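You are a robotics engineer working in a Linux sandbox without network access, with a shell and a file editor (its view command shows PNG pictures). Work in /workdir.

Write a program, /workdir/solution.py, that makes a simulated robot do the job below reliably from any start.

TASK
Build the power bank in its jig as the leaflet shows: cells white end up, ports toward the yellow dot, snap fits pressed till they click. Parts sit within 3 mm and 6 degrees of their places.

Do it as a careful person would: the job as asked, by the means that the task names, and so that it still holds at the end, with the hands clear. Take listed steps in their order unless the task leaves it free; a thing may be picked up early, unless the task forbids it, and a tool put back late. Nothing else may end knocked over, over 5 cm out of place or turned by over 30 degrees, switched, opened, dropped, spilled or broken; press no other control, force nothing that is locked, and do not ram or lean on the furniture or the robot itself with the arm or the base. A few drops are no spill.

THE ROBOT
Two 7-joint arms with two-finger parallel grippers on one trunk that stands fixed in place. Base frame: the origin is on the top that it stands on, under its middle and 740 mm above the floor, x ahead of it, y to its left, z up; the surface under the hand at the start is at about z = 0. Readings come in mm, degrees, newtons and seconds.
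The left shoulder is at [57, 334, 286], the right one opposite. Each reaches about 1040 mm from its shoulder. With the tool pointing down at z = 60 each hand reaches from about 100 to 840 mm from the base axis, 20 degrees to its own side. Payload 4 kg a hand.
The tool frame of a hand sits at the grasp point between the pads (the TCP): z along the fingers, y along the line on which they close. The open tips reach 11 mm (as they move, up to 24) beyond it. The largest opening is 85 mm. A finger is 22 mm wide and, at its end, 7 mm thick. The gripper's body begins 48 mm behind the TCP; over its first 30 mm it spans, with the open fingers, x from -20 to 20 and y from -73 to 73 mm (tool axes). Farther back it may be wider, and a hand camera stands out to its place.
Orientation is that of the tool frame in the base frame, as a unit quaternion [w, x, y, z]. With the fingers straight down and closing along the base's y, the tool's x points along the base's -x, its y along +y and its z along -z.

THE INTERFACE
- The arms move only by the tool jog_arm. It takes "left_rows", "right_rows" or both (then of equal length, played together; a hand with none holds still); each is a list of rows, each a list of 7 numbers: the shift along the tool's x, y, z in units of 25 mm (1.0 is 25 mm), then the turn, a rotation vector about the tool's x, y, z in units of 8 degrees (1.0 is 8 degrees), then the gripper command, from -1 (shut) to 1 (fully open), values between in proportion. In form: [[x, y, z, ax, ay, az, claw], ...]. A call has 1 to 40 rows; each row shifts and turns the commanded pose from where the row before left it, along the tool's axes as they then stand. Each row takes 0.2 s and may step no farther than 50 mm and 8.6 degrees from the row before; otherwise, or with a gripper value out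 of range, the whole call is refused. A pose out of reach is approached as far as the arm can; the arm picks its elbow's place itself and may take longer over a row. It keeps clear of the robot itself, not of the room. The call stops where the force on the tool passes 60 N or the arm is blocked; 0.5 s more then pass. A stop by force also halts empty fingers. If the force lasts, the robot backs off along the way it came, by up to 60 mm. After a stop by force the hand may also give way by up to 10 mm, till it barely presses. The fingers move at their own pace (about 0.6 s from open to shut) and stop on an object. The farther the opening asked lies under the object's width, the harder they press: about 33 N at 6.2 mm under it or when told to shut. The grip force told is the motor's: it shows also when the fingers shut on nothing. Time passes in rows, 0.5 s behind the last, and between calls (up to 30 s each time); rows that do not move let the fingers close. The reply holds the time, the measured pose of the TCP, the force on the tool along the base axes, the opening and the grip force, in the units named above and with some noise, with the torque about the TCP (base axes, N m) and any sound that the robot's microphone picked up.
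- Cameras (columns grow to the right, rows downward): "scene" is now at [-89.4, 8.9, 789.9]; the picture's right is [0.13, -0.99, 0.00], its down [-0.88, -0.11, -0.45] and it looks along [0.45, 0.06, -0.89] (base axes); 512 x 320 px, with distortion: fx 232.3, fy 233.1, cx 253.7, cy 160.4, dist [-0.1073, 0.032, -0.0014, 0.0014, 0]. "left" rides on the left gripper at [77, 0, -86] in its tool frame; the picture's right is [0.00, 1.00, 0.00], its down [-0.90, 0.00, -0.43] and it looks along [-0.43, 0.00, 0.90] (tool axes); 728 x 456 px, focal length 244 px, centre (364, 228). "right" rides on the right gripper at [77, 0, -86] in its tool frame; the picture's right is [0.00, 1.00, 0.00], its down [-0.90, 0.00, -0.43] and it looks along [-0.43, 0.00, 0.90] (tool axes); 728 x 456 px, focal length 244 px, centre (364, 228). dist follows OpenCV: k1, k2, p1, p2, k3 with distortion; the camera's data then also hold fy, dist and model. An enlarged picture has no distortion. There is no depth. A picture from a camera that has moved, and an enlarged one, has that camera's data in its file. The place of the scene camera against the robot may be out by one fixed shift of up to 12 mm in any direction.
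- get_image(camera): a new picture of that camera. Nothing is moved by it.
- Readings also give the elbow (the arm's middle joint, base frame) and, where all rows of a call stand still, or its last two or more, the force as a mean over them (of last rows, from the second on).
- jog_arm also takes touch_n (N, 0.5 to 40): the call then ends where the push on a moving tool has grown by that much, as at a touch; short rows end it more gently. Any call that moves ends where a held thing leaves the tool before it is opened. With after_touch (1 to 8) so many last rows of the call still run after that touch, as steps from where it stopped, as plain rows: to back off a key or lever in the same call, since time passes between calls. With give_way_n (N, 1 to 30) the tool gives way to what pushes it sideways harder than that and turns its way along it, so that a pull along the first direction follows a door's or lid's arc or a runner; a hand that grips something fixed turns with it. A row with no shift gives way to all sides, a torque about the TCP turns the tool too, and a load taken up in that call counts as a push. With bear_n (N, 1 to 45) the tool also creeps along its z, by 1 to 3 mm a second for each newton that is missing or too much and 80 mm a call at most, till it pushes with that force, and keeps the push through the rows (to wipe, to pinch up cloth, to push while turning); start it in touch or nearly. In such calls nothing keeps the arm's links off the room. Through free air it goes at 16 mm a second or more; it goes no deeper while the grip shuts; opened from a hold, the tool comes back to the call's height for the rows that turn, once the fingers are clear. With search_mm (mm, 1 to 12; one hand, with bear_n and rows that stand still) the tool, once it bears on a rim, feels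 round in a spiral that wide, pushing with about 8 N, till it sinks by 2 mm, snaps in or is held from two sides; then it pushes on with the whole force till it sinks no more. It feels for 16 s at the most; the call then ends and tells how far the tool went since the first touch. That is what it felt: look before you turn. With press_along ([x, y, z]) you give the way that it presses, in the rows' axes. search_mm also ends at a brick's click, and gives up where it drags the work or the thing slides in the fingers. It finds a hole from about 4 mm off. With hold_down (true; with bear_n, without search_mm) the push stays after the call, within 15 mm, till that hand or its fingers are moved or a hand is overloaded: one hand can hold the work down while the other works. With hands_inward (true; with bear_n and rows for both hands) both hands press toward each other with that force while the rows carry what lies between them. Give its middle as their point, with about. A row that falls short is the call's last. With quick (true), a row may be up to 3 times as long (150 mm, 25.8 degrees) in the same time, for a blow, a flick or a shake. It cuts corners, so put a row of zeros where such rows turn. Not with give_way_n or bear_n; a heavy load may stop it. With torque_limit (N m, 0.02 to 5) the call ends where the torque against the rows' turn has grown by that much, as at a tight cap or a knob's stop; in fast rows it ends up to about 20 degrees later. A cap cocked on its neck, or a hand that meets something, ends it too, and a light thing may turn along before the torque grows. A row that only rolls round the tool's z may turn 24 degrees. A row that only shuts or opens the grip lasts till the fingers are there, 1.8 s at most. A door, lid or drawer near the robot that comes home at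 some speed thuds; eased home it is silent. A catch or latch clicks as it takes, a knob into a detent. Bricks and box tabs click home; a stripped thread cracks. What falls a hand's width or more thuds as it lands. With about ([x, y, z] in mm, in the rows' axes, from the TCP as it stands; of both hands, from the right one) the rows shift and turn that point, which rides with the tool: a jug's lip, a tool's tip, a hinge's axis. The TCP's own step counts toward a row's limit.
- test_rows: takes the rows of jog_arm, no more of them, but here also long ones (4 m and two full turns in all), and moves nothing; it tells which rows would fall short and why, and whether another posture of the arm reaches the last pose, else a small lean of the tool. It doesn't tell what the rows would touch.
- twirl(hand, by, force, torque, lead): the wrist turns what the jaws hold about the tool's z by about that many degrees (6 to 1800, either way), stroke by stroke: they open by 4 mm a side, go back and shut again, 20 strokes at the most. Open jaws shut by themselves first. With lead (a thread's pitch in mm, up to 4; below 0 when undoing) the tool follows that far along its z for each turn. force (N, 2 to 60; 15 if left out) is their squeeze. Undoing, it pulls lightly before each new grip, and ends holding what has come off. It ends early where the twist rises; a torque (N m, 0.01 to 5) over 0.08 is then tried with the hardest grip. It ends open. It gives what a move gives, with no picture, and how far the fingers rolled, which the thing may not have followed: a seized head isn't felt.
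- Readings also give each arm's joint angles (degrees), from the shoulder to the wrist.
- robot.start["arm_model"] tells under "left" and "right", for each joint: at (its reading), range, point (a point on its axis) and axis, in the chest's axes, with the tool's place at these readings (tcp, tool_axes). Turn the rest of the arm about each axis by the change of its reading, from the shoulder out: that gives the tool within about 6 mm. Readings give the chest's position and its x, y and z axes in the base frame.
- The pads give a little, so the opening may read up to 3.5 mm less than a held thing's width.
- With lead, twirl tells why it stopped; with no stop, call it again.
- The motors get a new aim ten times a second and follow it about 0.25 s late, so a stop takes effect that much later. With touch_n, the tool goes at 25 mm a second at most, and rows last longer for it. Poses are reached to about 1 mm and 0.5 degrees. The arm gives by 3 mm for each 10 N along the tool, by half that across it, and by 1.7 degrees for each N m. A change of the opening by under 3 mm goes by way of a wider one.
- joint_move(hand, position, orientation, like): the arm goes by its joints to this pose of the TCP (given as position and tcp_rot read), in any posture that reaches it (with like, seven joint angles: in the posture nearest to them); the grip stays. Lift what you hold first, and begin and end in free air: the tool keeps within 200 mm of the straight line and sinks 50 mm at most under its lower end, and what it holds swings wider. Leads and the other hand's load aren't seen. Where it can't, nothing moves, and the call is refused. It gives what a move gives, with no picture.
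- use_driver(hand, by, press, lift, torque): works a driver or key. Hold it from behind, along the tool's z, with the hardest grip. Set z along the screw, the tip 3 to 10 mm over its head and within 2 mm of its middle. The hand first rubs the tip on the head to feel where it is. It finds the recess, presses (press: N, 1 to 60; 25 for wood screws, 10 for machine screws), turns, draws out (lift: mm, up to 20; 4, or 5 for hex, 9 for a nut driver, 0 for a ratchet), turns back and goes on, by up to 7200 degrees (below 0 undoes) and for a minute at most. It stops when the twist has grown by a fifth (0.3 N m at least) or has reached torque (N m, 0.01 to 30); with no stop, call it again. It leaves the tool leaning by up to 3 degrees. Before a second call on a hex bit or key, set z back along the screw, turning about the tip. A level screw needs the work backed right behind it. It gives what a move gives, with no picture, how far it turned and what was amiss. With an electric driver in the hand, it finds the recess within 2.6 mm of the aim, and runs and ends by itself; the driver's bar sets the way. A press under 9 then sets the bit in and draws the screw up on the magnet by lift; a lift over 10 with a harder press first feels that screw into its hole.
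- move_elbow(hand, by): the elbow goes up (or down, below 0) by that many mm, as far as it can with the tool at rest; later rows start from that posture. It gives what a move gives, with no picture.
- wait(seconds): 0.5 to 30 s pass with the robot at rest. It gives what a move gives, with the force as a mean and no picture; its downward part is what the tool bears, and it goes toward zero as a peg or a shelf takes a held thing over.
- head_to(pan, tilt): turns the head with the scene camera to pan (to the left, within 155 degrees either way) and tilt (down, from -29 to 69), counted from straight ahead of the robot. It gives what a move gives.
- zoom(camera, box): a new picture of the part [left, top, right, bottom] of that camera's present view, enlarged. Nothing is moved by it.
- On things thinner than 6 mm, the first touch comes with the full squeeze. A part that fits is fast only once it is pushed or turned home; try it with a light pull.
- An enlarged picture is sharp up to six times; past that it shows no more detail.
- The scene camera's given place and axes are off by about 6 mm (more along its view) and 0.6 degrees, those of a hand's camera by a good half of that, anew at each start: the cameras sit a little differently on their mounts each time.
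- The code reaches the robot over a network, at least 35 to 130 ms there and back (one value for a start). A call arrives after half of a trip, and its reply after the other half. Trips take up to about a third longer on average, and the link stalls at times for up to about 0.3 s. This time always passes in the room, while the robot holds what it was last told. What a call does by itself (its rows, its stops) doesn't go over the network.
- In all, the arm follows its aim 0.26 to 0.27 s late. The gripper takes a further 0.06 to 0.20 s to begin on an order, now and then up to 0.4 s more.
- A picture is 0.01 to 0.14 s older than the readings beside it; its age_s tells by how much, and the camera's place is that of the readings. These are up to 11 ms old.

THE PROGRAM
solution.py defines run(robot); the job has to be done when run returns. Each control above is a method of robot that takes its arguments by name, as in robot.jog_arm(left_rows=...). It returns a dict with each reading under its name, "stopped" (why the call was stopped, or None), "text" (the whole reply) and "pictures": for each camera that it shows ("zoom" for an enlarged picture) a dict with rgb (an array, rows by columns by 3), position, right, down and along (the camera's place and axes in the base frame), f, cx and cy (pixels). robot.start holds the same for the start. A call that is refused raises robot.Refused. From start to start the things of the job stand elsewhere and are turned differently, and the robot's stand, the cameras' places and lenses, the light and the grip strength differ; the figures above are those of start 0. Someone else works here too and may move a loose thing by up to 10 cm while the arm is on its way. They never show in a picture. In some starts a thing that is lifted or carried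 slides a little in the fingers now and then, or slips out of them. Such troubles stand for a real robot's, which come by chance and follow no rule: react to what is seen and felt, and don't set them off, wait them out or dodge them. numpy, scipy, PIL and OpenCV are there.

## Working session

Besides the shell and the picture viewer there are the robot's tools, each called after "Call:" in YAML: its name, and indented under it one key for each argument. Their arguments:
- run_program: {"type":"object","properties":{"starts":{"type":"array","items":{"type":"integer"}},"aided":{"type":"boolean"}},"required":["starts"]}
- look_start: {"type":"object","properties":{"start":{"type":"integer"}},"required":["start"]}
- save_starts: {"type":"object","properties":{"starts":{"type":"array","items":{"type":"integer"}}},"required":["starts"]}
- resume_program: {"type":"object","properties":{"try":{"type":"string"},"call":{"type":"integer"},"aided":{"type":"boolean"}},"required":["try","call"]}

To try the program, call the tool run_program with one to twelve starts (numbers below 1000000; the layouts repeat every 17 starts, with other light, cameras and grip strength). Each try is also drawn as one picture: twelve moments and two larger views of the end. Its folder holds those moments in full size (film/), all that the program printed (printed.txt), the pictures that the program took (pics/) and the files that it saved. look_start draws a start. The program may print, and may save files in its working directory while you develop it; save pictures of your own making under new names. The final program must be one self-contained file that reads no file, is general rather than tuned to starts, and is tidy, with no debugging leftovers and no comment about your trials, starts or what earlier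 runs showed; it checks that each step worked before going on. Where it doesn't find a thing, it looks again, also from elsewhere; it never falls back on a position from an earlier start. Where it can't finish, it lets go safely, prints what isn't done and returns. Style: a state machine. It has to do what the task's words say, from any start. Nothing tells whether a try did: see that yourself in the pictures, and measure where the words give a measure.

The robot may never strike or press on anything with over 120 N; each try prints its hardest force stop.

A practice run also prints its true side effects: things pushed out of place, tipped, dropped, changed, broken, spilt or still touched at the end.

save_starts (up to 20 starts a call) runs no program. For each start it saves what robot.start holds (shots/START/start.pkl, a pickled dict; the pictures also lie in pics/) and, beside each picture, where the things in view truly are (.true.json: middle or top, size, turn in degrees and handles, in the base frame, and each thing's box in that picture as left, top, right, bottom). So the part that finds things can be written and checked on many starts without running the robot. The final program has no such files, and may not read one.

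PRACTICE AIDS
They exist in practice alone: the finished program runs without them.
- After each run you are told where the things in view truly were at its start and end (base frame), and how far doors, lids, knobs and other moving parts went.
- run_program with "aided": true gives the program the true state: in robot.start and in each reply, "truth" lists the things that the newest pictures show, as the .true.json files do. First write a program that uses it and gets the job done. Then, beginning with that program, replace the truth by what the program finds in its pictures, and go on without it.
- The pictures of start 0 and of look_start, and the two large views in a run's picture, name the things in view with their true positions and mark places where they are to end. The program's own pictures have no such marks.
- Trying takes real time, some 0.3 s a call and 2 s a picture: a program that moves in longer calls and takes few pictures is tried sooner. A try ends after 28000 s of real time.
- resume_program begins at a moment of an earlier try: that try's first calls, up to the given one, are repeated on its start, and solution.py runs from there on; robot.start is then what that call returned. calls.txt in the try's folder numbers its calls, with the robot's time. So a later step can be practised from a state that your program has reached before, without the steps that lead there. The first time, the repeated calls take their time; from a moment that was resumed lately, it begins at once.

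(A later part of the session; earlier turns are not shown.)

```bash
cd /workdir; cat src/i_build.py
```

```text
# ------------------------------------------------------------------ the job

class State(Enum):
    """Each state is run by the Builder's method of that name, which returns the next state."""
    SURVEY = "survey"
    CHOOSE = "choose"
    SEARCH = "search"
    EXAMINE = "examine"
    TAKE = "take"
    CARRY = "carry"
    DETOUR = "detour"
    HAND_OVER = "hand_over"
    INSERT = "insert"
    PRESS = "press"
    INSPECT = "inspect"
    ADVANCE = "advance"
    WITHDRAW = "withdraw"
    DONE = "done"


class Builder:
    STATES_PER_STEP = 100

    def __init__(self, robot):
        self.start, self.sounds = robot.start, []
        readings = dict(robot.start)
        self.arms = [Arm(robot, side, readings, self.sounds) for side in ("left", "right")]
        self.steps = [kind for kind in LEAFLET_STEPS for _ in kind.places]
        self.bench = self.planner = None
        self.arm = None            # the arm that works
        self.grasp = None
        self.measured = None       # the thing that the arm has just examined
        self.held = None           # the pose in the tool's frame of what the arm holds
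        self.seat = None           # the pose in its place that it is carried to
        self.lookouts = []         # the places from which a missing part is yet to be looked for
        self.visited = []          # the poses from which things have been examined in this step
        self.budget = self.STATES_PER_STEP
        self.jams = 0
        self.doubts = []

    @property
    def kind(self):
        return self.steps[0]

    def run(self):
        state = State.SURVEY
        while state is not State.DONE:
            self.budget -= 1
            if self.budget < 0 and state is not State.ADVANCE:
                state = State.WITHDRAW
            try:
                state = getattr(self, state.value)()
            except Trouble as trouble:
                print(f"{state.name}: {trouble}")
                state = self.recover(state)
        for doubt in self.doubts:
            print(doubt)
        left = ", ".join(kind.name for kind in self.steps)
        print(f"Not built in: {left}." if left else "The power bank is built.")

    # Getting about

    def route(self, arm, goal, then=()):
        """A way for an arm that leaves room for what it holds to slide."""
        load = None
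        if arm is self.arm and self.held is not None:
            kind = self.grasp.thing.kind
            load = apply(self.held, kind.corners)
            load = np.r_[load, load + (0, 0, min(bite(kind, self.held), LONGEST_SLIDE))]
        return self.planner.route(arm, goal, load, then)

    def travel(self, arm, goal, poses=None):
        poses = poses or self.route(arm, goal)
        if poses is None:
            raise Trouble(f"the {arm.side} arm has no clear way")
        arm.follow(poses)
        arm.settle(goal, 2.5)
        arm.raise_elbow()

    def fly(self, arm, goal):
        """A move high over everything, for as long as the bench is not known."""
        self.travel(arm, goal, arm.course(arm.aim, goal))

    def work_with(self, arm):
        """Sends the other arm to its station, or else up."""
        for other in self.arms:
            station = self.planner.station(other)
            if other is not arm and gap(other.aim, station)[0] > 20:
                self.arm, poses = other, self.route(other, station)
                if poses:
                    self.travel(other, station, poses)
                elif other.aim[2, 3] < 230:
                    other.lift(240 - other.aim[2, 3])
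        self.arm = arm

    def still_holds(self):
        return self.arm.width > max(self.grasp.width - 4.5, 2.5)

    def check_hold(self):
        if not self.still_holds():
            raise Trouble(f"the {self.grasp.thing.kind.name} left the fingers")

    def has_clicked(self):
        """Whether the step's part has been heard to snap in, and nothing to come apart."""
        return self.sounds.count("snap") > self.sounds.count("pop")

    # Finding the jig and the parts

    def survey(self):
        jig = self.locate_jig()
        x, y = jig.pose[:2, 3]
        overviews, jig_views = [], {}

        def overlook(arm, aside):
            self.fly(arm, tool_down(440, y + aside * arm.sign, 364, 90 * arm.sign))
            overviews.append((arm, arm.look(box=np.add([154, 0, 574, 263], [54 * arm.sign, 0] * 2))))
            return arm.aim

        waiting = {arm: overlook(arm, 437) for arm in self.arms}
        for arm, view in overviews:
            arm.mat_hue = view.ground_hue()
        for arm in self.arms:
            overlook(arm, 137)
            jig_views[arm] = []
            for ahead, aside, height, yaw in ((30, 70, 240, 90), (0, 0, 140, 180), (0, -50, 140, 90), (0, 0, 140, 0)):
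                self.fly(arm, tool_down(x + ahead, y + aside * arm.sign, height, yaw * arm.sign))
                jig_views[arm].append(arm.look(jig.corners, 14))
            self.fly(arm, waiting[arm])
        jig.pose, errors, used, residue = calibrate(jig_views, jig.pose)
        if used < 3 or residue > 0.8:
            raise Trouble("the views of the jig do not agree")
        for arm, view in overviews:
            arm.mount_error = errors[arm]
            view.remount(arm.mount_error)
        self.bench = Bench(jig, [view for _, view in overviews])
        self.planner = Planner(self.bench, self.arms)
        return State.CHOOSE

    def locate_jig(self):
        unmoved = [arm for arm in self.arms if np.array_equal(arm.reading("position"), self.start[f"{arm.side}_position"])]
        found = [jig for arm in unmoved for jig in [find_jig(arm.view_of(self.start["pictures"][arm.side]))] if jig]
        for yaw, arm in product((90, 180, 20), self.arms):
            if not found:
                back = arm.aim
                self.fly(arm, tool_down(420, 110 * arm.sign, 370, yaw * arm.sign))
                found = [jig for jig in [find_jig(arm.look(box=[64, 0, 664, 376]))] if jig]
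                self.fly(arm, back if found else tool_down(450, 300 * arm.sign, 370, 90 * arm.sign))
        if not found:
            raise Trouble("the jig is not in sight")
        return max(found, key=attrgetter("score"))

    def choose(self):
        """Picks the next thing to take, and goes to look at it unless it has just been examined from there."""
        if not self.steps:
            return State.WITHDRAW
        measured, self.measured = self.measured, None
        for grasp in (grasp for things in self.next_things() for grasp in islice(self.grasps_of(things, measured), 25)):
            if grasp.thing is measured and grasp.arm is self.arm and max(gap(self.arm.aim, grasp.hover)) < 25:
                self.grasp = grasp
                return State.TAKE
            lookout = self.planner.lookout(grasp)
            if lookout is not None:
                self.work_with(grasp.arm)
                self.arm.opening = grasp.opening
                poses = self.route(self.arm, lookout, [grasp.hover, grasp.tool, shift(z=90) @ grasp.tool])
                if poses:
                    self.grasp = grasp
                    self.travel(self.arm, lookout, poses)
                    return State.EXAMINE
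        return State.SEARCH

    def next_things(self):
        """Yields groups of things of which one is to be taken: first what is in the way, then the step's parts."""
        bench = self.bench
        urgent = bench.in_the_way(self.kind)
        if len(bench.built) < 2:
            urgent += self.planner.hemmed_in()
        for things in [[thing] for thing in urgent] + [bench.parts(self.kind)]:
            yield from ([other] for thing in things for other in bench.lying_on(thing))
            yield things
            yield from ([other] for thing in things for other in self.planner.crowding(thing))

    def grasps_of(self, things, measured):
        """The grasps of these things; one at hand is favoured, one that has come to nothing before is not."""
        def favour(grasp):
            gaps = [gap(T, grasp.hover) for T in [grasp.arm.aim] + self.visited]
            at_hand, *tried = [distance < 15 and angle < 10 for distance, angle in gaps]
            return 25 * (grasp.arm is self.arm) + 110 * (at_hand and grasp.thing is measured) - 70 * sum(tried)

        own = all(thing.kind is self.kind for thing in things)
        for grasp in self.planner.grasps(things, favour):
            grasp.detours = max(grasp.detours, not own)
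            yield grasp

    def search(self):
        """Looks for missing parts from one more place."""
        if not self.lookouts:
            self.bench.rejected.clear()
            self.plan_search()
        point, height, yaw = self.lookouts.pop(0)
        options = []
        for arm, turned, back in product(self.arms, range(0, 360, 30), (-70, -10, 50, 120, 200)):
            tool = tool_down(*point[:2], height, turned) @ shift(back)
            if arm.reaches(tool) and tool[0, 3] > 150:
                cost = arm.strain(tool) + 0.3 * abs(back + 70) + 0.2 * abs(wrap(turned - yaw * arm.sign))
                options.append((cost - 20 * (arm is self.arm), arm, tool))
        for _, arm, tool in sorted(options, key=itemgetter(0))[:12]:
            self.work_with(arm)
            poses = self.route(arm, tool)
            if poses:
                self.travel(arm, tool, poses)
                self.bench.update(arm.look([(*point[:2], 0)], 0.55 * height))
                break
        return State.CHOOSE

    def plan_search(self, *first):
        """Lists points to look at, each with the height and the heading to look from: these, the jig, all the bench."""
        plate = self.bench.plate
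        beside_jig = [apply(plate, (0, y, 0)) for y in (45, -45)]
        all_over = [np.array([x, plate[1, 3] + y]) for y in (-130, 130, -390, 390) for x in (190, 460)]
        self.lookouts = ([(point, 200, 90) for point in (*first, *beside_jig)] + [(point, 310, 180) for point in first]
                         + [(point, 290, yaw) for yaw in (20, 180) for point in all_over])

    # Taking a part

    def examine(self):
        """Measures the chosen thing from two places."""
        arm, bench, sought = self.arm, self.bench, self.grasp.thing
        views = [arm.look(sought.corners, 55)]
        bench.update(views[0])
        thing = next((thing for thing in bench.parts(sought.kind) if thing is sought or thing.overlaps(sought)), None)
        if thing is not None:
            arm.settle(self.grasp.hover, 2.5)
            views.append(arm.look(thing.corners, 25))
            bench.loose.remove(thing)
            thing = measure(thing, views, bench.others(), thing.kind in bench.fallen)
        if thing is None or thing.score < 0.45:
            print(f"The {sought.kind.name} is not where it was seen.")
            bench.reject(sought)
            self.visited.append(self.grasp.hover)
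            arm.rise(90, 45)
            bench.update(arm.look([sought.middle], 150))
            return State.CHOOSE
        if thing.kind is self.kind and bench.is_seated(thing) and self.jams < 2:
            return State.INSPECT
        self.take_note(thing, views)
        self.measured = thing
        self.visited.append(arm.aim)
        return State.CHOOSE

    def take_note(self, thing, views):
        """Puts a measured thing among the loose ones, and measures its close neighbours too."""
        bench = self.bench
        thing.score = max(thing.score, 0.8)
        bench.loose = [other for other in bench.loose if other.kind is not thing.kind or not other.overlaps(thing)]
        bench.loose.append(thing)
        for other in bench.loose:
            if not other.examined and other.kind in LEAFLET_STEPS and other.distance_to(thing) < 22:
                closer = measure(other, views, bench.others(other))
                other.pose = closer.pose if closer.score > 0.55 else other.pose

    def take(self):
        arm, grasp = self.arm, self.grasp
        thing = grasp.thing
        arm.opening = grasp.opening
        arm.follow([grasp.hover], 25)
        arm.settle(grasp.hover @ shift(z=33))
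        if arm.feel(grasp.tool, 5, 3) and gap(arm.now, grasp.tool)[0] > 2:
            raise Trouble(f"the fingers met something at the {thing.kind.name}")
        held = grasp.held
        held[[0, 2], 3] = (inv(arm.now) @ thing.pose)[[0, 2], 3]
        arm.set_fingers(0)
        if grasp.rough:
            grasp.width = np.clip(arm.width, 7, grasp.width)
        if not self.still_holds() or arm.width > grasp.width + 2:
            arm.set_fingers(grasp.opening)
            self.bench.reject(thing)
            self.plan_search(thing.middle)
            raise Trouble(f"the fingers did not shut on the {thing.kind.name}")
        self.held, self.seat, self.lookouts = held, None, []
        self.bench.loose.remove(thing)
        if not arm.lift(14):
            self.let_go()
            self.bench.loose.append(thing)
            raise Trouble(f"the {thing.kind.name} does not come free")
        return State.CARRY

    def carry(self):
        """Takes the held part over its place, and looks how it sits in the fingers."""
        arm, grasp = self.arm, self.grasp
        kind = grasp.thing.kind
        self.check_hold()
        self.seat = None if grasp.detours else self.planner.seat_for(arm, kind, self.held, grasp.width)
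        if self.seat is None:
            return State.HAND_OVER if kind.long and quarter_turns(grasp.stance) else State.DETOUR
        over = shift(z=kind.entry + np.clip(bite(kind, self.held), 12, LONGEST_SLIDE) + 3)
        if kind is CELL:
            over = shift(-42, 0, TRAVEL_HEIGHT + 14 - self.seat[2, 3])      # where the other cells do not hide it
        tool = over @ self.seat @ inv(self.held)
        poses = self.route(arm, tool, [self.seat @ inv(self.held)])
        if poses is None:
            return State.DETOUR
        self.travel(arm, tool, poses)
        if not self.look_in_hand():
            return State.DETOUR
        fits = self.planner.seat_for(arm, kind, self.held, grasp.width) is not None
        return State.INSERT if fits else State.DETOUR

    def look_in_hand(self):
        """Measures how the held part sits in the fingers.  Tells whether it looks as it should."""
        arm, kind = self.arm, self.grasp.thing.kind
        view = arm.look(apply(arm.aim @ self.held, kind.corners), 14)
        self.check_hold()
        guesses = [self.held, *squared(kind, self.held)] if kind.long else [self.held]
        fit = max((measure_held(kind, held, view) for held in guesses), key=attrgetter("support"))
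        if fit.support > 0.6:
            self.held = fit.pose
        return fit.support > 0.6 or self.jams > 3

    def detour(self):
        """Puts the held part down on the free mat, to take it anew."""
        arm, grasp = self.arm, self.grasp
        kind, self.seat = grasp.thing.kind, None
        grasp.detours, self.jams = max(grasp.detours, 1), self.jams + (not grasp.detours)
        depth = bite(kind, self.held)
        for place in islice(self.planner.resting_places(grasp, self.held), 12):
            tool = place @ inv(self.held)
            poses = self.route(arm, shift(z=min(depth, LONGEST_SLIDE) + 6) @ tool, [tool])
            if poses:
                break
        else:
            raise Trouble(f"there is no free spot for the {kind.name}")
        self.travel(arm, poses[-1], poses)
        arm.feel(shift(z=-5) @ tool, 2, 1.5)
        self.check_hold()
        self.let_go()
        self.bench.loose.append(Thing(kind, place, 0.8, examined=True))
        arm.follow([arm.aim @ shift(z=-20 - depth)], 10)
        return State.CHOOSE

    def hand_over(self):
        """Lets the other hand take a long part that has rolled over, so that it can be put down the right way up."""
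        giver, kind = self.arm, self.grasp.thing.kind
        taker = next(arm for arm in self.arms if arm is not giver)
        width = kind.size[1]
        taker.opening = width + 20
        self.travel(taker, self.planner.station(taker))
        for meeting, taken in self.planner.meetings(giver, taker, kind, self.held)[:8]:
            poses = self.route(giver, meeting @ inv(self.held))
            if poses:
                self.travel(giver, poses[-1], poses)
                self.look_in_hand()
                tool = giver.now @ self.held @ inv(taken)
                poses = self.route(taker, tool @ shift(z=-70), [tool])
                if poses:
                    break
        else:
            return State.DETOUR
        self.travel(taker, poses[-1], poses)
        taker.settle(tool @ shift(z=-30))
        met = taker.feel(tool, 5)
        taker.set_fingers(taker.opening if met else 0)
        if abs(taker.width - width) > 3.5:
            taker.set_fingers(width + 20)
            taker.follow([taker.aim @ shift(z=-70)], 20)
            raise Trouble(f"the {taker.side} hand did not get hold of the {kind.name}")
        self.let_go()
        self.arm, self.held = taker, taken
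        self.grasp = replace(self.grasp, arm=taker, width=width, stance=UPRIGHT)
        giver.follow([giver.aim @ shift(z=-80)], 20)
        self.travel(giver, self.planner.station(giver))
        return State.CARRY

    def let_go(self):
        self.arm.set_fingers(self.grasp.width + 9)
        self.held = None

    # Building it in

    def insert(self):
        """Lowers the part into its place; where it catches on a rim, the hand gives way and then feels round."""
        arm, kind = self.arm, self.kind
        tool = self.seat @ inv(self.held)
        entry = shift(z=kind.entry + 3) @ tool
        slid = max(self.held[2, 3] - self.grasp.held[2, 3], 0)

        def stops_short(by):
            return arm.now[2, 3] - tool[2, 3] > by and self.still_holds() and not self.has_clicked()

        arm.settle(shift(z=max(arm.aim[2, 3] - entry[2, 3], 0)) @ entry)
        if not arm.feel(entry, 4, 5):
            arm.settle(entry)
            if not arm.feel(shift(z=-4 - slid) @ tool, 3, 1.3):
                self.jams += 1
                raise Trouble(f"the {kind.name} does not meet its seat")
            if stops_short(1.8):
                arm.bear(7, 1.4 + (arm.now[2, 3] - tool[2, 3]) / 14)
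            if stops_short(2.4) and self.jams:
                arm.bear(8, search_mm=3)
        self.check_hold()
        if stops_short(2.4):
            self.jams += 1
            self.grasp.detours = int(self.jams % 3 == 0)
            raise Trouble(f"the {kind.name} stops {arm.now[2, 3] - tool[2, 3]:.1f} mm short of its seat")
        self.let_go()
        tips = apply(arm.aim, box_corners(hand_boxes(arm.opening)))[:, 2].min()
        arm.rise(self.seat[2, 3] + kind.size[2] + (7 if kind.press else 40) - tips, 20)
        return State.ADVANCE if kind.snaps and self.has_clicked() else State.PRESS if kind.press else State.INSPECT

    def press(self):
        """Presses the part home with the finger tips, harder and at other spots till it clicks, and feels its height."""
        arm, kind = self.arm, self.kind
        spots, height, opening, least = kind.press
        seat = self.bench.seat(kind)
        yaw = min((0, 180), key=lambda yaw: gap(arm.aim, seat @ tool_down(0, 0, 0, yaw))[1])
        arm.set_fingers(opening)
        for force, x in [(least, spots[0]), *product((least + 8, least + 16), spots)]:
            home = seat @ tool_down(x, 0, height + finger_reach(opening), yaw)
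            arm.settle(shift(z=6) @ home, 1.3)
            if not arm.feel(shift(z=-3) @ home, 2, 1.5):
                arm.rise(12)
                return State.INSPECT
            proud = arm.bear(force, lift=7) - home[2, 3]
            if self.has_clicked() and proud < 2.5 or not kind.snaps and proud < 1.2:
                return State.ADVANCE
        if proud < 1.2 and (self.jams > 2 or kind not in self.bench.fallen):
            self.doubts.append(f"The {kind.name} sits in its place, but no click was heard.")
            return State.ADVANCE
        return State.INSPECT

    def inspect(self):
        """Looks whether the step's part sits in its place.  If it lies otherwise, it is taken up again."""
        arm, bench, kind = self.arm, self.bench, self.kind
        seated = Thing(kind, bench.seat(kind))
        if kind is CELL and shows_seated(seated, arm.look(seated.corners, 10), bench.built):
            return State.ADVANCE
        arm.opening = kind.grip[2] + 14
        hover = min((seated.pose @ tool_down(0, 0, kind.size[2] + 70, yaw) for yaw in (0, 180)), key=arm.strain)
        views = []
        for tool in (hover @ shift(0, 45, -50), hover):
            self.travel(arm, tool)
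            views.append(arm.look(seated.corners, 30))
        thing = measure(seated, views, bench.others(), kind in bench.fallen)
        self.jams += 1
        if thing.score < 0.45:
            bench.fallen.add(kind)
            self.plan_search(seated.middle)
            return State.SEARCH
        if bench.is_seated(thing) and (self.jams < 3 or self.has_clicked()):
            self.travel(arm, hover @ shift(z=35))
            return State.PRESS if kind.press else State.ADVANCE
        self.take_note(thing, views)
        return State.CHOOSE

    def advance(self):
        self.bench.build_in(self.steps.pop(0))
        self.sounds.clear()
        self.budget, self.jams, self.lookouts, self.visited = self.STATES_PER_STEP, 0, [], []
        return State.CHOOSE

    # When things go wrong, and at the end

    def recover(self, state):
        """Backs the working arm off and tells where to take the job up again."""
        if state is State.WITHDRAW:
            return State.DONE
        if state is State.SURVEY:
            self.budget -= self.STATES_PER_STEP // 3
            return State.SURVEY
        arm, held = self.arm, self.held
        lost = held is not None and not self.still_holds()
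        try:
            height = self.kind.entry + 10 if state is State.INSERT else 20
            stuck = not lost and (state is State.INSERT or arm.now[2, 3] < 200) and not arm.lift(height)
            if lost or stuck and held is not None:
                self.let_go()
                arm.rise(height + 20)
        except Trouble as trouble:
            print(trouble)
        if self.held is not None:
            return State.CARRY
        if held is None:
            return State.INSPECT if state in (State.INSERT, State.PRESS, State.INSPECT) else State.CHOOSE
        self.bench.fallen.add(self.grasp.thing.kind)
        place = apply(arm.now @ held, self.grasp.thing.kind.middle)
        self.plan_search(place)
        over_seat = self.seat is not None and np.linalg.norm(place[:2] - self.seat[:2, 3]) < 12
        return State.INSPECT if over_seat else State.SEARCH

    def withdraw(self):
        """Puts down what is still held and takes the hands clear of the work."""
        if self.held is not None and self.still_holds():
            self.detour()
        if self.bench is not None:
            self.work_with(None)
        return State.DONE


def run(robot):
    Builder(robot).run()
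```

```bash
cd /workdir; cat src/f_bench.py; cat dev/log.py dev/drop.py dev/mk.py dev/lg.sh dev/r.py dev/build.sh
```

```text
# ------------------------------------------------------------------ what is known of the bench

def distance_to_boxes(points, boxes):
    """How near points come to boxes, given as rows of x0, x1, y0, y1, z0, z1; 18 mm at most."""
    low, high, points = boxes[:, ::2].T, boxes[:, 1::2].T, points.T
    for axis in (2, 0, 1):
        points = points[:, (points[axis] > low[axis].min() - 18) & (points[axis] < high[axis].max() + 18)]
    squares = sum(np.maximum(abs(p - (a + b)[:, None] / 2) - (b - a)[:, None] / 2, 0) ** 2
                  for p, a, b in zip(points, low, high))
    return float(np.sqrt(squares.min(initial=18.0 ** 2)))


def box_corners(boxes):
    return np.array([corner for box in boxes for corner in product(box[:2], box[2:4], box[4:])])


def box_points(boxes):
    """Points all through boxes, 10 mm apart at most."""
    axes = [[np.linspace(a, b, int((b - a) / 10) + 2) for a, b in box.reshape(3, 2)] for box in boxes]
    return np.concatenate([np.stack(np.meshgrid(*lines), -1).reshape(-1, 3) for lines in axes])


def bounding_box(points):
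    return np.c_[points.min(0), points.max(0)].reshape(1, 6)


class Bench:
    """The jig, the parts built into it, the loose things around it and the walls."""
    GRID, FINE_GRID, EXTENT, RANGE = 10, 4, (1100, 1800), 570

    def __init__(self, jig, views):
        self.jig = jig
        self.plate = jig.pose @ shift(z=PLATE_TOP)
        self.fixed = [jig, find_leaflet(views, jig.pose), *[Thing(PILLAR, shift(x, y)) for x, y in PILLARS]]
        self.finished = Thing(POWER_BANK, self.plate)
        self.built, self.loose = [], []
        self.rejected = []         # sightings that a closer look did not bear out
        self.fallen = set()        # the kinds of which a part has left the fingers
        self.origin = np.array([-100.0, self.plate[1, 3] - self.EXTENT[1] / 2])
        self._map_floor(views)
        for view in views:
            self.update(view)

    # The room

    def _places(self, grid):
        return np.moveaxis(np.mgrid[:self.EXTENT[0]:grid, :self.EXTENT[1]:grid], 0, -1) + self.origin

    def _cells(self, places, grid):
        cells = np.clip(np.round((places[..., :2] - self.origin) / grid), 0, np.divide(self.EXTENT, grid) - 1)
        return tuple(np.moveaxis(cells.astype(int), -1, 0))

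    def _map_floor(self, views):
        """Finds how far the mat goes.  Its edge counts as a wall, except on the robot's side."""
        places = self._places(self.GRID)
        points = np.dstack([places, np.zeros(places.shape[:2])])
        floor = np.zeros(places.shape[:2], bool)
        for view in views:
            pixels = view.project(points)
            u, v = np.moveaxis(np.clip(pixels, 0, view.size - 1).astype(int), -1, 0)
            floor |= view.inside(pixels) & (view.mask(*GROUND) | claims(self.fixed[:2], view))[v, u]
        floor = ndimage.binary_opening(floor, np.ones((3, 3)))
        floor = ndimage.binary_closing(floor, np.ones((3, 3)), iterations=4)
        regions, _ = ndimage.label(ndimage.binary_fill_holes(floor))
        floor = regions == regions[self._cells(self.plate[:3, 3], self.GRID)]
        self.inner_floor = ndimage.binary_erosion(floor, iterations=2)
        edge = places[ndimage.binary_dilation(floor) & ~floor & (places[..., 0] > 150)]
        arms = np.concatenate([PILLAR.solids[0].outline[::6] + place for place in PILLARS])
        self.walls = np.array([(x, y, z) for x, y in np.r_[edge, arms] for z in range(0, 700, 25)])

    def has_floor(self, place):
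        return place[0] > 0 and self.inner_floor[self._cells(place, self.GRID)]

    def holds(self, place):
        """Whether a part of the kit may be at a place."""
        return self.has_floor(place) and np.linalg.norm(place[:2] - self.plate[:2, 3]) < self.RANGE

    def obstacles(self, but=None, things=None):
        """Points on the walls and on all things, or on these, but one."""
        return np.concatenate([self.walls] + [thing.surface for thing in things or self.others() if thing is not but])

    def skyline(self, margin):
        """A function that tells how high points must be to pass over all that is within a margin of them."""
        grid, points = self.FINE_GRID, self.obstacles()
        unknown = abs(self._places(grid)[..., 1] - self.plate[1, 3]) > self.RANGE + 90
        heights = np.float32(300 * unknown)
        np.maximum.at(heights, self._cells(points, grid), points[:, 2] + 14)
        heights = cv2.dilate(heights, cv2.getStructuringElement(cv2.MORPH_ELLIPSE, (margin // grid * 2 + 1,) * 2))
        return lambda points: heights[self._cells(points, grid)]

    def headroom(self, place):
        """How high a load passes over a place: above the parts that may have been moved there or are not yet found."""
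        tops = [thing.top for thing in self.loose
                if np.linalg.norm(thing.corners[:, :2] - place[:2], axis=1).min() < 160]
        tops += [kind.size[2] for kind in LEAFLET_STEPS if len(self.parts(kind)) < len(self.open_places(kind))]
        return 12 + max([16] + tops)

    # What lies where

    def update(self, view):
        """Forgets what a view shows to be gone and adds what is new in it."""
        for thing in list(self.loose):
            bare = bare_share(thing, view) or 0.0
            if bare > 0.8:
                self.loose.remove(thing)
            elif bare > 0.35:
                thing.score = min(thing.score, 0.7)
        for kind in filter(self.open_places, [kind for kind in LEAFLET_STEPS if kind in self.fallen]):
            self._look_on_jig(kind, view)
        groups = list(filter(None, (tuple(filter(self.open_places, kinds)) for kinds in SEARCH_ORDER)))
        for new in find_things(view, claims(self.fixed + self.built + self._sure(), view), self.holds, groups, 0.0):
            if new.kind not in DULL_PARTS or not self._within(JIG, new.middle):
                self._note(new)
        likely = self.likely_parts()
        self.loose = [thing for thing in self.loose if thing in likely or thing.score > 0.7
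                      or thing.kind in FIXTURES and thing is self.parts(thing.kind)[0]]

    def _look_on_jig(self, kind, view):
        """Looks for a fallen part on top of what is built, and on the jig's plate."""
        alike = np.zeros_like(view.hand_mask)
        for thing in self.built:
            alike &= ~view.covered(thing.kind.solids, thing.pose)
            if kind.resembles(thing.kind):
                alike |= claim(thing, view)
        due = next(filter(self.open_places, LEAFLET_STEPS))
        for base, level, taken in ((POWER_BANK, PLATE_TOP + due.seat + due.entry, alike),
                                   (JIG, PLATE_TOP, claims(self.fixed + self.built, view))):
            taken = taken | claims(self._sure(), view)
            for new in find_things(view, taken, lambda place: self._within(base, place), [(kind,)], level):
                self._note(new)

    def _sure(self):
        return [thing for thing in self.loose if thing.score > 0.72 or thing.level >= PLATE_TOP - 0.1]

    def _within(self, base, place):
        return np.all(abs(apply(inv(self.plate), place)[:2]) < base.size[:2] / 2 + 2)

    def _note(self, new):
        """Takes a sighting in, unless there is a better one of that thing or it has twice come to nothing."""
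        group = next(kinds for kinds in SEARCH_ORDER if new.kind in kinds)
        twins = [thing for thing in self.loose if thing.kind in group and thing.overlaps(new)]
        refuted = sum(thing.kind is new.kind and thing.overlaps(new) for thing in self.rejected) > 1
        if not refuted and all(new.score > thing.score for thing in twins):
            self.loose = [thing for thing in self.loose if thing not in twins] + [new]

    def reject(self, thing):
        self.loose = [other for other in self.loose if other is not thing]
        self.rejected.append(thing)

    def build_in(self, kind):
        self.built.append(Thing(kind, self.seat(kind)))
        self.loose = [thing for thing in self.loose if self.open_places(thing.kind)]
        self.rejected.clear()

    def parts(self, kind):
        """The loose things of a kind, the surest first."""
        return sorted((thing for thing in self.loose if thing.kind is kind), key=attrgetter("score"), reverse=True)

    def likely_parts(self):
        """Of each kind of part the surest sightings, as many as are still to be built in."""
        return [thing for kind in LEAFLET_STEPS for thing in self.parts(kind)[:len(self.open_places(kind))]]

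    def others(self, thing=None):
        return [other for other in self.fixed + self.built + self.loose if other is not thing]

    def open_places(self, kind):
        """The places along the jig that still lack a part of a kind."""
        return kind.places[sum(thing.kind is kind for thing in self.built):]

    def seat(self, kind):
        """The pose of a part in the next place for its kind."""
        return self.plate @ shift(self.open_places(kind)[0], 0, kind.seat)

    def is_seated(self, thing):
        kind, off = thing.kind, inv(self.seat(thing.kind)) @ thing.pose
        turned = abs(wrap(heading(off[:3, 0]) * 360 / kind.symmetry)) * kind.symmetry / 360 if kind.symmetry else 0
        return np.linalg.norm(apply(off, kind.middle) - kind.middle) < 3.5 and off[2, 2] > 0.997 and turned < 4

    def seats(self, kind, held):
        """The poses that a part may have in the next place.  A round one is turned so that the fingers close across."""
        yaws = range(0, 360, kind.symmetry) if kind.symmetry else np.array([0, 180]) - tool_yaw(inv(held))
        return [self.seat(kind) @ turn("z", yaw) for yaw in yaws]

    def loose_parts(self, T, boxes, but=None):
        """The loose parts that reach into boxes at pose T."""
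        return [thing for thing in self.likely_parts()
                if thing is not but and distance_to_boxes(apply(inv(T), thing.surface), boxes) < 1.5]

    def in_the_way(self, kind):
        """The loose parts that would keep a part, or the hand with it, from its place."""
        x, tips, width = kind.grip
        tool = self.seat(kind) @ tool_down(x, 0, tips + finger_reach(width), 0)
        return (self.loose_parts(self.plate, np.array([[-70, 70, -18, 18, -12, 130]]))
                + self.loose_parts(tool, hand_boxes(width + 10)[:11]))

    def lying_on(self, thing):
        """The loose parts that would be thrown off if a thing were lifted."""
        inside = bounding_box(thing.kind.corners) + (4, -4, 4, -4, 0, 10)
        return [other for other in self.loose_parts(thing.pose, inside, thing)
                if other.middle[2] > thing.middle[2] - 1 and other.kind.long]




# ---- development only
import pickle, time as _time, zlib, traceback
np.set_printoptions(precision=2, suppress=True, linewidth=200)
LOG = open('log.txt', 'w'); VIEWS = []; CUR = {}
def L(*a): print(*a, file=LOG, flush=True)
_print = print
def print(*a, **k):
    _print(*a, **k)
    if 'file' not in k: _print('   PRINT', *a, file=LOG, flush=True)
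def _wrap(owner, name, after):
    old = owner[name] if isinstance(owner, dict) else getattr(owner, name)
    def new(*a, **k):
        t = _time.time(); r = old(*a, **k); after(r, _time.time() - t, *a, **k); return r
    if isinstance(owner, dict): owner[name] = new
    else: setattr(owner, name, new)
def _th(t): return '%s %s yaw %.1f tilt %.1f lvl %.1f s %.2f' % (t.kind.name, t.middle.round(1), heading(t.kind.lengthwise(t.pose)), np.degrees(np.arccos(np.clip(t.pose[2, 2], -1, 1))), t.level, t.score)
def _call(r, dt, arm, control, **k):
    CUR['n'] = CUR.get('n', 0) + 1
    if r.get('truth'): CUR['truth'] = r['truth']
    if control == 'test_rows':
        if 'every row is in reach' not in r['text']: L('     #%d test_rows' % CUR['n'], arm.side, r['text'][:230].replace('\n', ' '))
        return
    opts = {a: b for a, b in k.items() if a in ('touch_n', 'bear_n', 'give_way_n', 'search_mm')}
    if control in ('jog_arm', 'joint_move', 'move_elbow') or r.get('heard'):
        rows = k.get(arm.side + '_rows', [])
        L('     #%d %.1f %s %s n=%d' % (CUR['n'], r.get('time', 0), arm.side[0], control[:5], len(rows)), opts or '', arm.now[:3, 3], 'w %.1f' % arm.width, 'F', arm.reading('force'), ('HEARD ' + str(r['heard'])) if r.get('heard') else '', (r['stopped'] or '')[:200], ('E', arm.reading('elbow').round().tolist(), arm.reading('joint angles').round().tolist()) if len(rows) > 6 and not opts or control == 'move_elbow' else '')
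    if r.get('time', 0) > CUR.get('cap', 1500): raise SystemError('dev time cap')
_wrap(Arm, 'call', _call)
def _view(r, dt, arm, picture):
    r.n = len(VIEWS)
    VIEWS.append(dict(side=arm.side, pic={**picture, 'rgb': cv2.imencode('.png', picture['rgb'])[1]}, tcp=arm.reading('position'), w=arm.width, err=arm.mount_error, hue=arm.mat_hue, state=CUR.get('state'), call=CUR.get('n'), truth=CUR.get('truth')))
    L('     view', r.n)
_wrap(Arm, 'view_of', _view)
CASES = []
def _dump(things): return [(t.kind.name, t.pose, t.score, t.examined) for t in things]
def _true(r):
    tr = sorted([t for t in CUR.get('truth') or [] if r.kind.name.split()[-2 if r.kind.name[-3:] in ('cap', 'der') else -1] in t['name'] and r.kind.name.split()[-1] in t['name']], key=lambda t: np.linalg.norm(t['centre'] - r.middle))[:1]
    return ''.join('TRUE %s yaw %s tilt %s' % (t['centre'], t.get('yaw'), t.get('tilt')) for t in tr)
def _measure(r, dt, thing, views, others, fallen=False):
    CASES.append(('measure', [v.n for v in views], _dump([thing]), _dump(others), _dump([r]), fallen)); L('   measure case', len(CASES) - 1, _th(thing), '->', _th(r), '%.1fs' % dt, _true(r))
_wrap(globals(), 'measure', _measure)
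def _held(r, dt, kind, held, view):
    tr = [t for t in CUR.get('truth') or [] if kind.name.split()[-1] in t['name'] and np.linalg.norm(t['centre'] - apply(view.tool @ r.pose, kind.middle)) < 19]
    for t in tr: L('   truly off', apply(inv(view.tool), t['centre']) - apply(r.pose, kind.middle), 'from grip', apply(inv(view.tool), t['centre']) - apply(held, kind.middle), 'tilt', t.get('tilt'))
    CASES.append(('held', [view.n], kind.name, held, r.pose)); D = inv(shift(z=16)) @ r.pose @ inv(held) @ shift(z=16)
    L('   held case', len(CASES) - 1, kind.name, 'moved', D[:3, 3], rotvec(D), 'support %.2f n %d %.1fs' % (r.support, r.count, dt))
_wrap(globals(), 'measure_held', _held)
_wrap(globals(), 'calibrate', lambda r, dt, *a: L('   calibrate', r[0][:3, 3], heading(r[0][:3, 0]), list(r[1].values()), r[2:], '%.1fs' % dt))
def _update(r, dt, bench, view, *a):
    new = [t for t in bench.loose if t not in CUR.get('loose', [])]; gone = [t for t in CUR.get('loose', []) if t not in bench.loose]
    CUR['loose'] = list(bench.loose); CASES.append(('update', [view.n], _dump(bench.others()), len(bench.built), [k.name for k in bench.fallen]))
    L('   update %.1fs' % dt, a[1:] or '', ''.join('\n      + ' + _th(t) + (' ' + _true(t) if t.kind in bench.fallen else '') for t in new), ''.join('\n      - ' + _th(t) for t in gone))
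_wrap(Bench, 'update', _update)
def _state(name):
    old = getattr(Builder, name)
    def new(self):
        CUR['state'] = name
        if self.bench: CUR['loose'] = list(self.bench.loose)
        L('%s %s t=%.0f real=%.0f cpu=%.0f' % (name.upper(), '%s@%d' % (self.kind.name, len(self.steps)) if self.steps else '', self.arms[0].readings['time'], _time.time() - CUR['t0'], _time.process_time()))
        r = old(self); g = self.grasp
        if name == 'choose' and g and r in (State.EXAMINE, State.TAKE):
            L('   grasp', g.arm.side, _th(g.thing), 'tool', g.tool[:3, 3], 'yaw %.0f lean %.0f open %.0f w %.1f detours %d cost %.0f' % (tool_yaw(g.tool), np.degrees(np.arcsin(g.tool[2, 0])), g.opening, g.width, g.detours, g.cost))
        if name == 'carry' and self.seat is not None: L('   goal', self.seat[:3, 3], 'tool z %.2f' % (self.seat @ inv(self.held))[2, 3])
        if name == 'press': L('   press home z %.2f' % (PLATE_TOP + self.kind.seat + self.kind.press[1] + finger_reach(self.kind.press[2])), self.sounds)
        return r
    setattr(Builder, name, new)
for _s in State:
    if _s is not State.DONE: _state(_s.value)
def run(robot):
    CUR['t0'] = _time.time(); CUR['truth'] = robot.start.get('truth')
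    if 'prepare' in globals(): prepare(robot)
    try: Builder(robot).run()
    except SystemError: print('dev time cap')
    except Exception: L(traceback.format_exc()); raise
    finally: pickle.dump((VIEWS, CASES), open('data.pkl', 'wb'))

PLAN = {}; EX = []; H = {'flip': None, 'target': None}
KINDS = {k.name: k for k in LEAFLET_STEPS}
def prepare(robot):
    PLAN.update({k: list(v) for k, v in PLANS.get(tuple(robot.start['left_position']), {}).items()}); CUR['cap'] = PLAN.pop('cap', [1900])[0]
    EX.extend(PLAN.pop('exercise', [])); H['ex'] = bool(EX); H['rng'] = np.random.default_rng(int(abs(robot.start['left_position'][0]) * 10))
    L('PLAN', PLAN, EX)
def _flip(t): return Thing(t.kind, t.pose @ shift(*t.kind.middle) @ turn('x', 180) @ shift(*-t.kind.middle), t.score, t.examined)
_m = measure
def measure(thing, views, others, fallen=False):
    b = H['b']; k = thing.kind
    if k is b.kind and CUR['state'] == 'examine' and PLAN.get(k.name, [0])[:1] == ['flip'] and thing.overlaps(b.grasp.thing):
        PLAN[k.name].pop(0); H['flip'] = k; H['others'] = [t.middle for t in b.bench.parts(k) if t.score > .7]; L('DEV FLIP', k.name)
    if H['flip'] is not k or not thing.overlaps(b.grasp.thing): return _m(thing, views, others, fallen)
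    if k in (LENS, BUTTON):
        r = _m(thing, views, others, fallen); return _flip(r) if r.upright else r
    return _flip(_m(_flip(thing) if thing.examined else thing, views, others, fallen))
_init = Builder.__init__
def _init2(self, robot):
    _init(self, robot); H['b'] = self
    if EX: self.steps = [KINDS[n] for n, _ in EX]; PLAN[EX[0][0]] = [EX[0][1]]; L('EXERCISE', EX[0])
Builder.__init__ = _init2
_next = Builder.next_things
def _next2(self):
    for things in _next(self):
        if H.get('others') and things and things[0].kind is self.kind and len(self.kind.places) > 1:
            things = [t for t in things if not t.upright and self.kind is CELL or all(np.linalg.norm(t.middle[:2] - p[:2]) > 12 for p in H['others'])]
        yield things
Builder.next_things = _next2
_detour = Builder.detour
def _detour2(self):
    r = _detour(self)
    if H['flip'] is self.grasp.thing.kind and self.bench.loose[-1].upright:
        self.bench.fallen.add(H['flip']); H['flip'] = None; self.budget = 100; self.visited = []; L('DEV FLIPPED')
    return r
Builder.detour = _detour2
def _next_exercise(self, word):
    L('EXERCISE', word, EX.pop(0), 't=%.0f' % self.arms[0].readings['time']); self.steps.pop(0); H['others'] = H['flip'] = None
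    self.bench.fallen.clear(); self.bench.rejected.clear(); self.budget, self.jams, self.lookouts, self.visited = 100, 0, [], []
    if EX: PLAN.clear(); PLAN[EX[0][0]] = [EX[0][1]]; L('EXERCISE', EX[0])
_choose = Builder.choose
def _choose2(self):
    if H['ex'] and EX and self.budget < 55: _next_exercise(self, 'FAILED')
    return _choose(self)
Builder.choose = _choose2
_advance = Builder.advance
def _advance2(self): H['others'] = None; return _advance(self)
Builder.advance = _advance2
_carry = Builder.carry
def _carry2(self):
    arm, kind, rng = self.arm, self.grasp.thing.kind, H['rng']
    mode = (PLAN.get(kind.name) or [None])[0]
    if kind is not self.kind or self.grasp.detours or H['flip']: return _carry(self)
    if isinstance(mode, tuple):
        PLAN[kind.name].pop(0); height, deg = mode; self.seat = None; self.check_hold()
        for n, place in enumerate(islice(self.planner.resting_places(replace(self.grasp, detours=2), self.held), 60)):
            a = rng.uniform(0, 6.28) if not kind.long else rng.choice([0, np.pi]) + rng.uniform(-.3, .3); d = deg * (1 - n / 70)
            tool = place @ inv(self.held) @ twist([0, 0, 0, d * np.cos(a), d * np.sin(a), 0]); tool[2, 3] += height
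            way = arm.reaches(tool) and off_the_mat(tool, 40) and self.route(arm, tool)
            if way: break
        else: L('DEV no drop pose'); return State.CARRY
        L('DEV DROP', kind.name, mode, 'deg %.0f' % d); H['others'] = [t.middle for t in self.bench.parts(kind) if t.score > .7]
        _travel(self, arm, tool, way); arm.jog([[0] * 6 + [float(np.clip((self.grasp.width + 20) / 42.5 - 1, -1, 1))]] * 4)
        arm.opening = self.grasp.width + 20; arm.rise(25); arm.set_fingers(0)
        raise Trouble('DEV drop')
    if not H['ex']: return _carry(self)
    self.check_hold(); arm.rise(30); self.look_in_hand(); self.grasp.detours = 1
    r = self.detour(); _next_exercise(self, 'DONE'); return r
Builder.carry = _carry2
_travel = Builder.travel
def _drop_travel(self, arm, goal, poses=None):
    if CUR['state'] != 'carry' or self.held is None or not PLAN.get(self.grasp.thing.kind.name) or H['flip']: return _travel(self, arm, goal, poses)
    kind = self.grasp.thing.kind; mode = PLAN[kind.name].pop(0)
    if not isinstance(mode, float): return _travel(self, arm, goal, poses)
    L('DEV DROP', kind.name, mode); wide = float(np.clip((self.grasp.width + 14) / 42.5 - 1, -1, 1))
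    rows = arm.rows(poses); k = int(mode * len(rows))
    arm.jog((rows[:k] + [r[:6] + [wide] for r in rows[k:k + 2]] + [[0] * 6 + [wide]] * 3)[:40])
    arm.lose_aim(); arm.opening = self.grasp.width + 14; arm.rise(25); arm.set_fingers(0)
    raise Trouble('DEV drop')
Builder.travel = _drop_travel
from plans import write
C,S,R,Le,Bu,T,Bo,Re,Bl,Bc='cell','dust stopper','torch reflector','torch lens','button','top cap','charge board','red cell holder','black cell holder','bottom cap'
write({
53:{Le:['flip'],C:[None,0.9]},
61:{Bu:['flip'],Re:[0.8]},
54:{R:['flip'],T:[0.8],S:[0.85]},
51:{'cap':[2100],'exercise':[(C,'flip'),(T,'flip'),(S,(110,40)),(Re,(90,45)),(R,(110,50)),(Bo,(100,45)),(C,(60,30)),(Bl,(50,45)),(Le,(110,60)),(Bc,(40,45)),(S,(60,60)),(Bu,(100,60))]},
52:{'cap':[2100],'exercise':[(S,'flip'),(Re,'flip'),(C,(70,30)),(Bo,'flip'),(R,(60,60)),(T,(110,45)),(Bu,(60,60)),(Bl,'flip'),(C,(90,20)),(Le,(60,60)),(Bc,'flip'),(S,(110,30))]},
55:{'cap':[2100],'exercise':[(Bl,(60,50)),(R,'flip'),(C,(80,40)),(T,(110,50)),(S,(90,50)),(Bo,(110,55)),(C,'flip'),(Re,(100,55)),(Le,(110,45)),(R,(110,30)),(Bc,(60,55)),(Bu,(110,45))]},
56:{'cap':[2100],'exercise':[(Bo,(110,60)),(S,(40,60)),(Bc,(50,55)),(C,(50,20)),(Re,(60,60)),(R,(90,45)),(T,'flip'),(C,'flip'),(Bl,(90,60)),(S,(120,20)),(Le,(30,60)),(Bu,(30,60))]},
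62:{'cap':[2100],'exercise':[(C,(90,40)),(T,(60,60)),(R,(40,60)),(Re,(110,30)),(S,(110,60)),(Bo,(60,60)),(Bc,'flip'),(C,(40,50)),(Bl,(70,55)),(R,(120,20)),(Le,(90,60)),(Bu,(90,60))]},
})
#!/bin/bash
# lg.sh run from_pattern lines
awk -v p="$2" 'f||$0~p{f=1;print}' runs/$1/log.txt | grep -v "^     view\|update 0\.[0-9]s *$" | head -${3:-80} | sed 's/stopped in row \([0-9]*\) ([a-z]* hand): the force on the tool changed.*/TOUCH \1/; s/jog_a/j/; s/  */ /g; s/ real=.*//; s/ yaw 0.0 tilt 0.0//g; s/tilt 0.0 lvl 0.0 //g; s/touch_n/t/; s/, .give_way_n.: 1//' | cut -c1-${4:-160}
from dv import *
K={k.name:k for k in LEAFLET_STEPS+FIXTURES+(JIG,LEAFLET,PILLAR)}
class Run:
    def __init__(s,name):
        f=glob.glob('/workdir/runs/*%s*/data.pkl'%name)[-1];s.V,s.C=pickle.load(open(f,'rb'))[:2]
        s.err={d['side']:d['err'] for d in s.V}
    def view(s,n):
        d=s.V[n];pic={**d['pic'],'rgb':cv2.imdecode(d['pic']['rgb'],1)}
        return View(pic,d['tcp'],d['w'],s.err[d['side']],d['hue'])
def things(l): return [Thing(K[n],T,sc,ex) for n,T,sc,ex in l]
class Fake:
    class Refused(Exception): pass
    n=0
    def test_rows(s,**k): Fake.n+=1;return {'text':'every row is in reach'}
def builder(R,case,layout):
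    th=things(R.C[case][2]);V=[R.view(n) for n,d in enumerate(R.V) if d['state']=='survey' and d['tcp'][2]>350 and d['call']]
    up=Bench.update;Bench.update=lambda *a:None;B=Bench(th[0],V);Bench.update=up
    rest=th[5:];B.built=[t for t in rest if t.score==1.0 and not t.examined];B.loose=[t for t in rest if t not in B.built]
    f=Fake();f.start=pickle.load(open(f'/workdir/shots/{layout}/start.pkl','rb'));b=Builder(f);b.bench=B;b.planner=Planner(B,b.arms);b.steps=b.steps[len(B.built):]
    for a in b.arms: a.aim=b.planner.station(a);a.present_twist=lambda a=a:a.twist_of(a.aim)
    return b
#!/bin/bash
cd /workdir; cat src/[a-y]_*.py "$@" > solution.py; python3 -m py_compile solution.py
```

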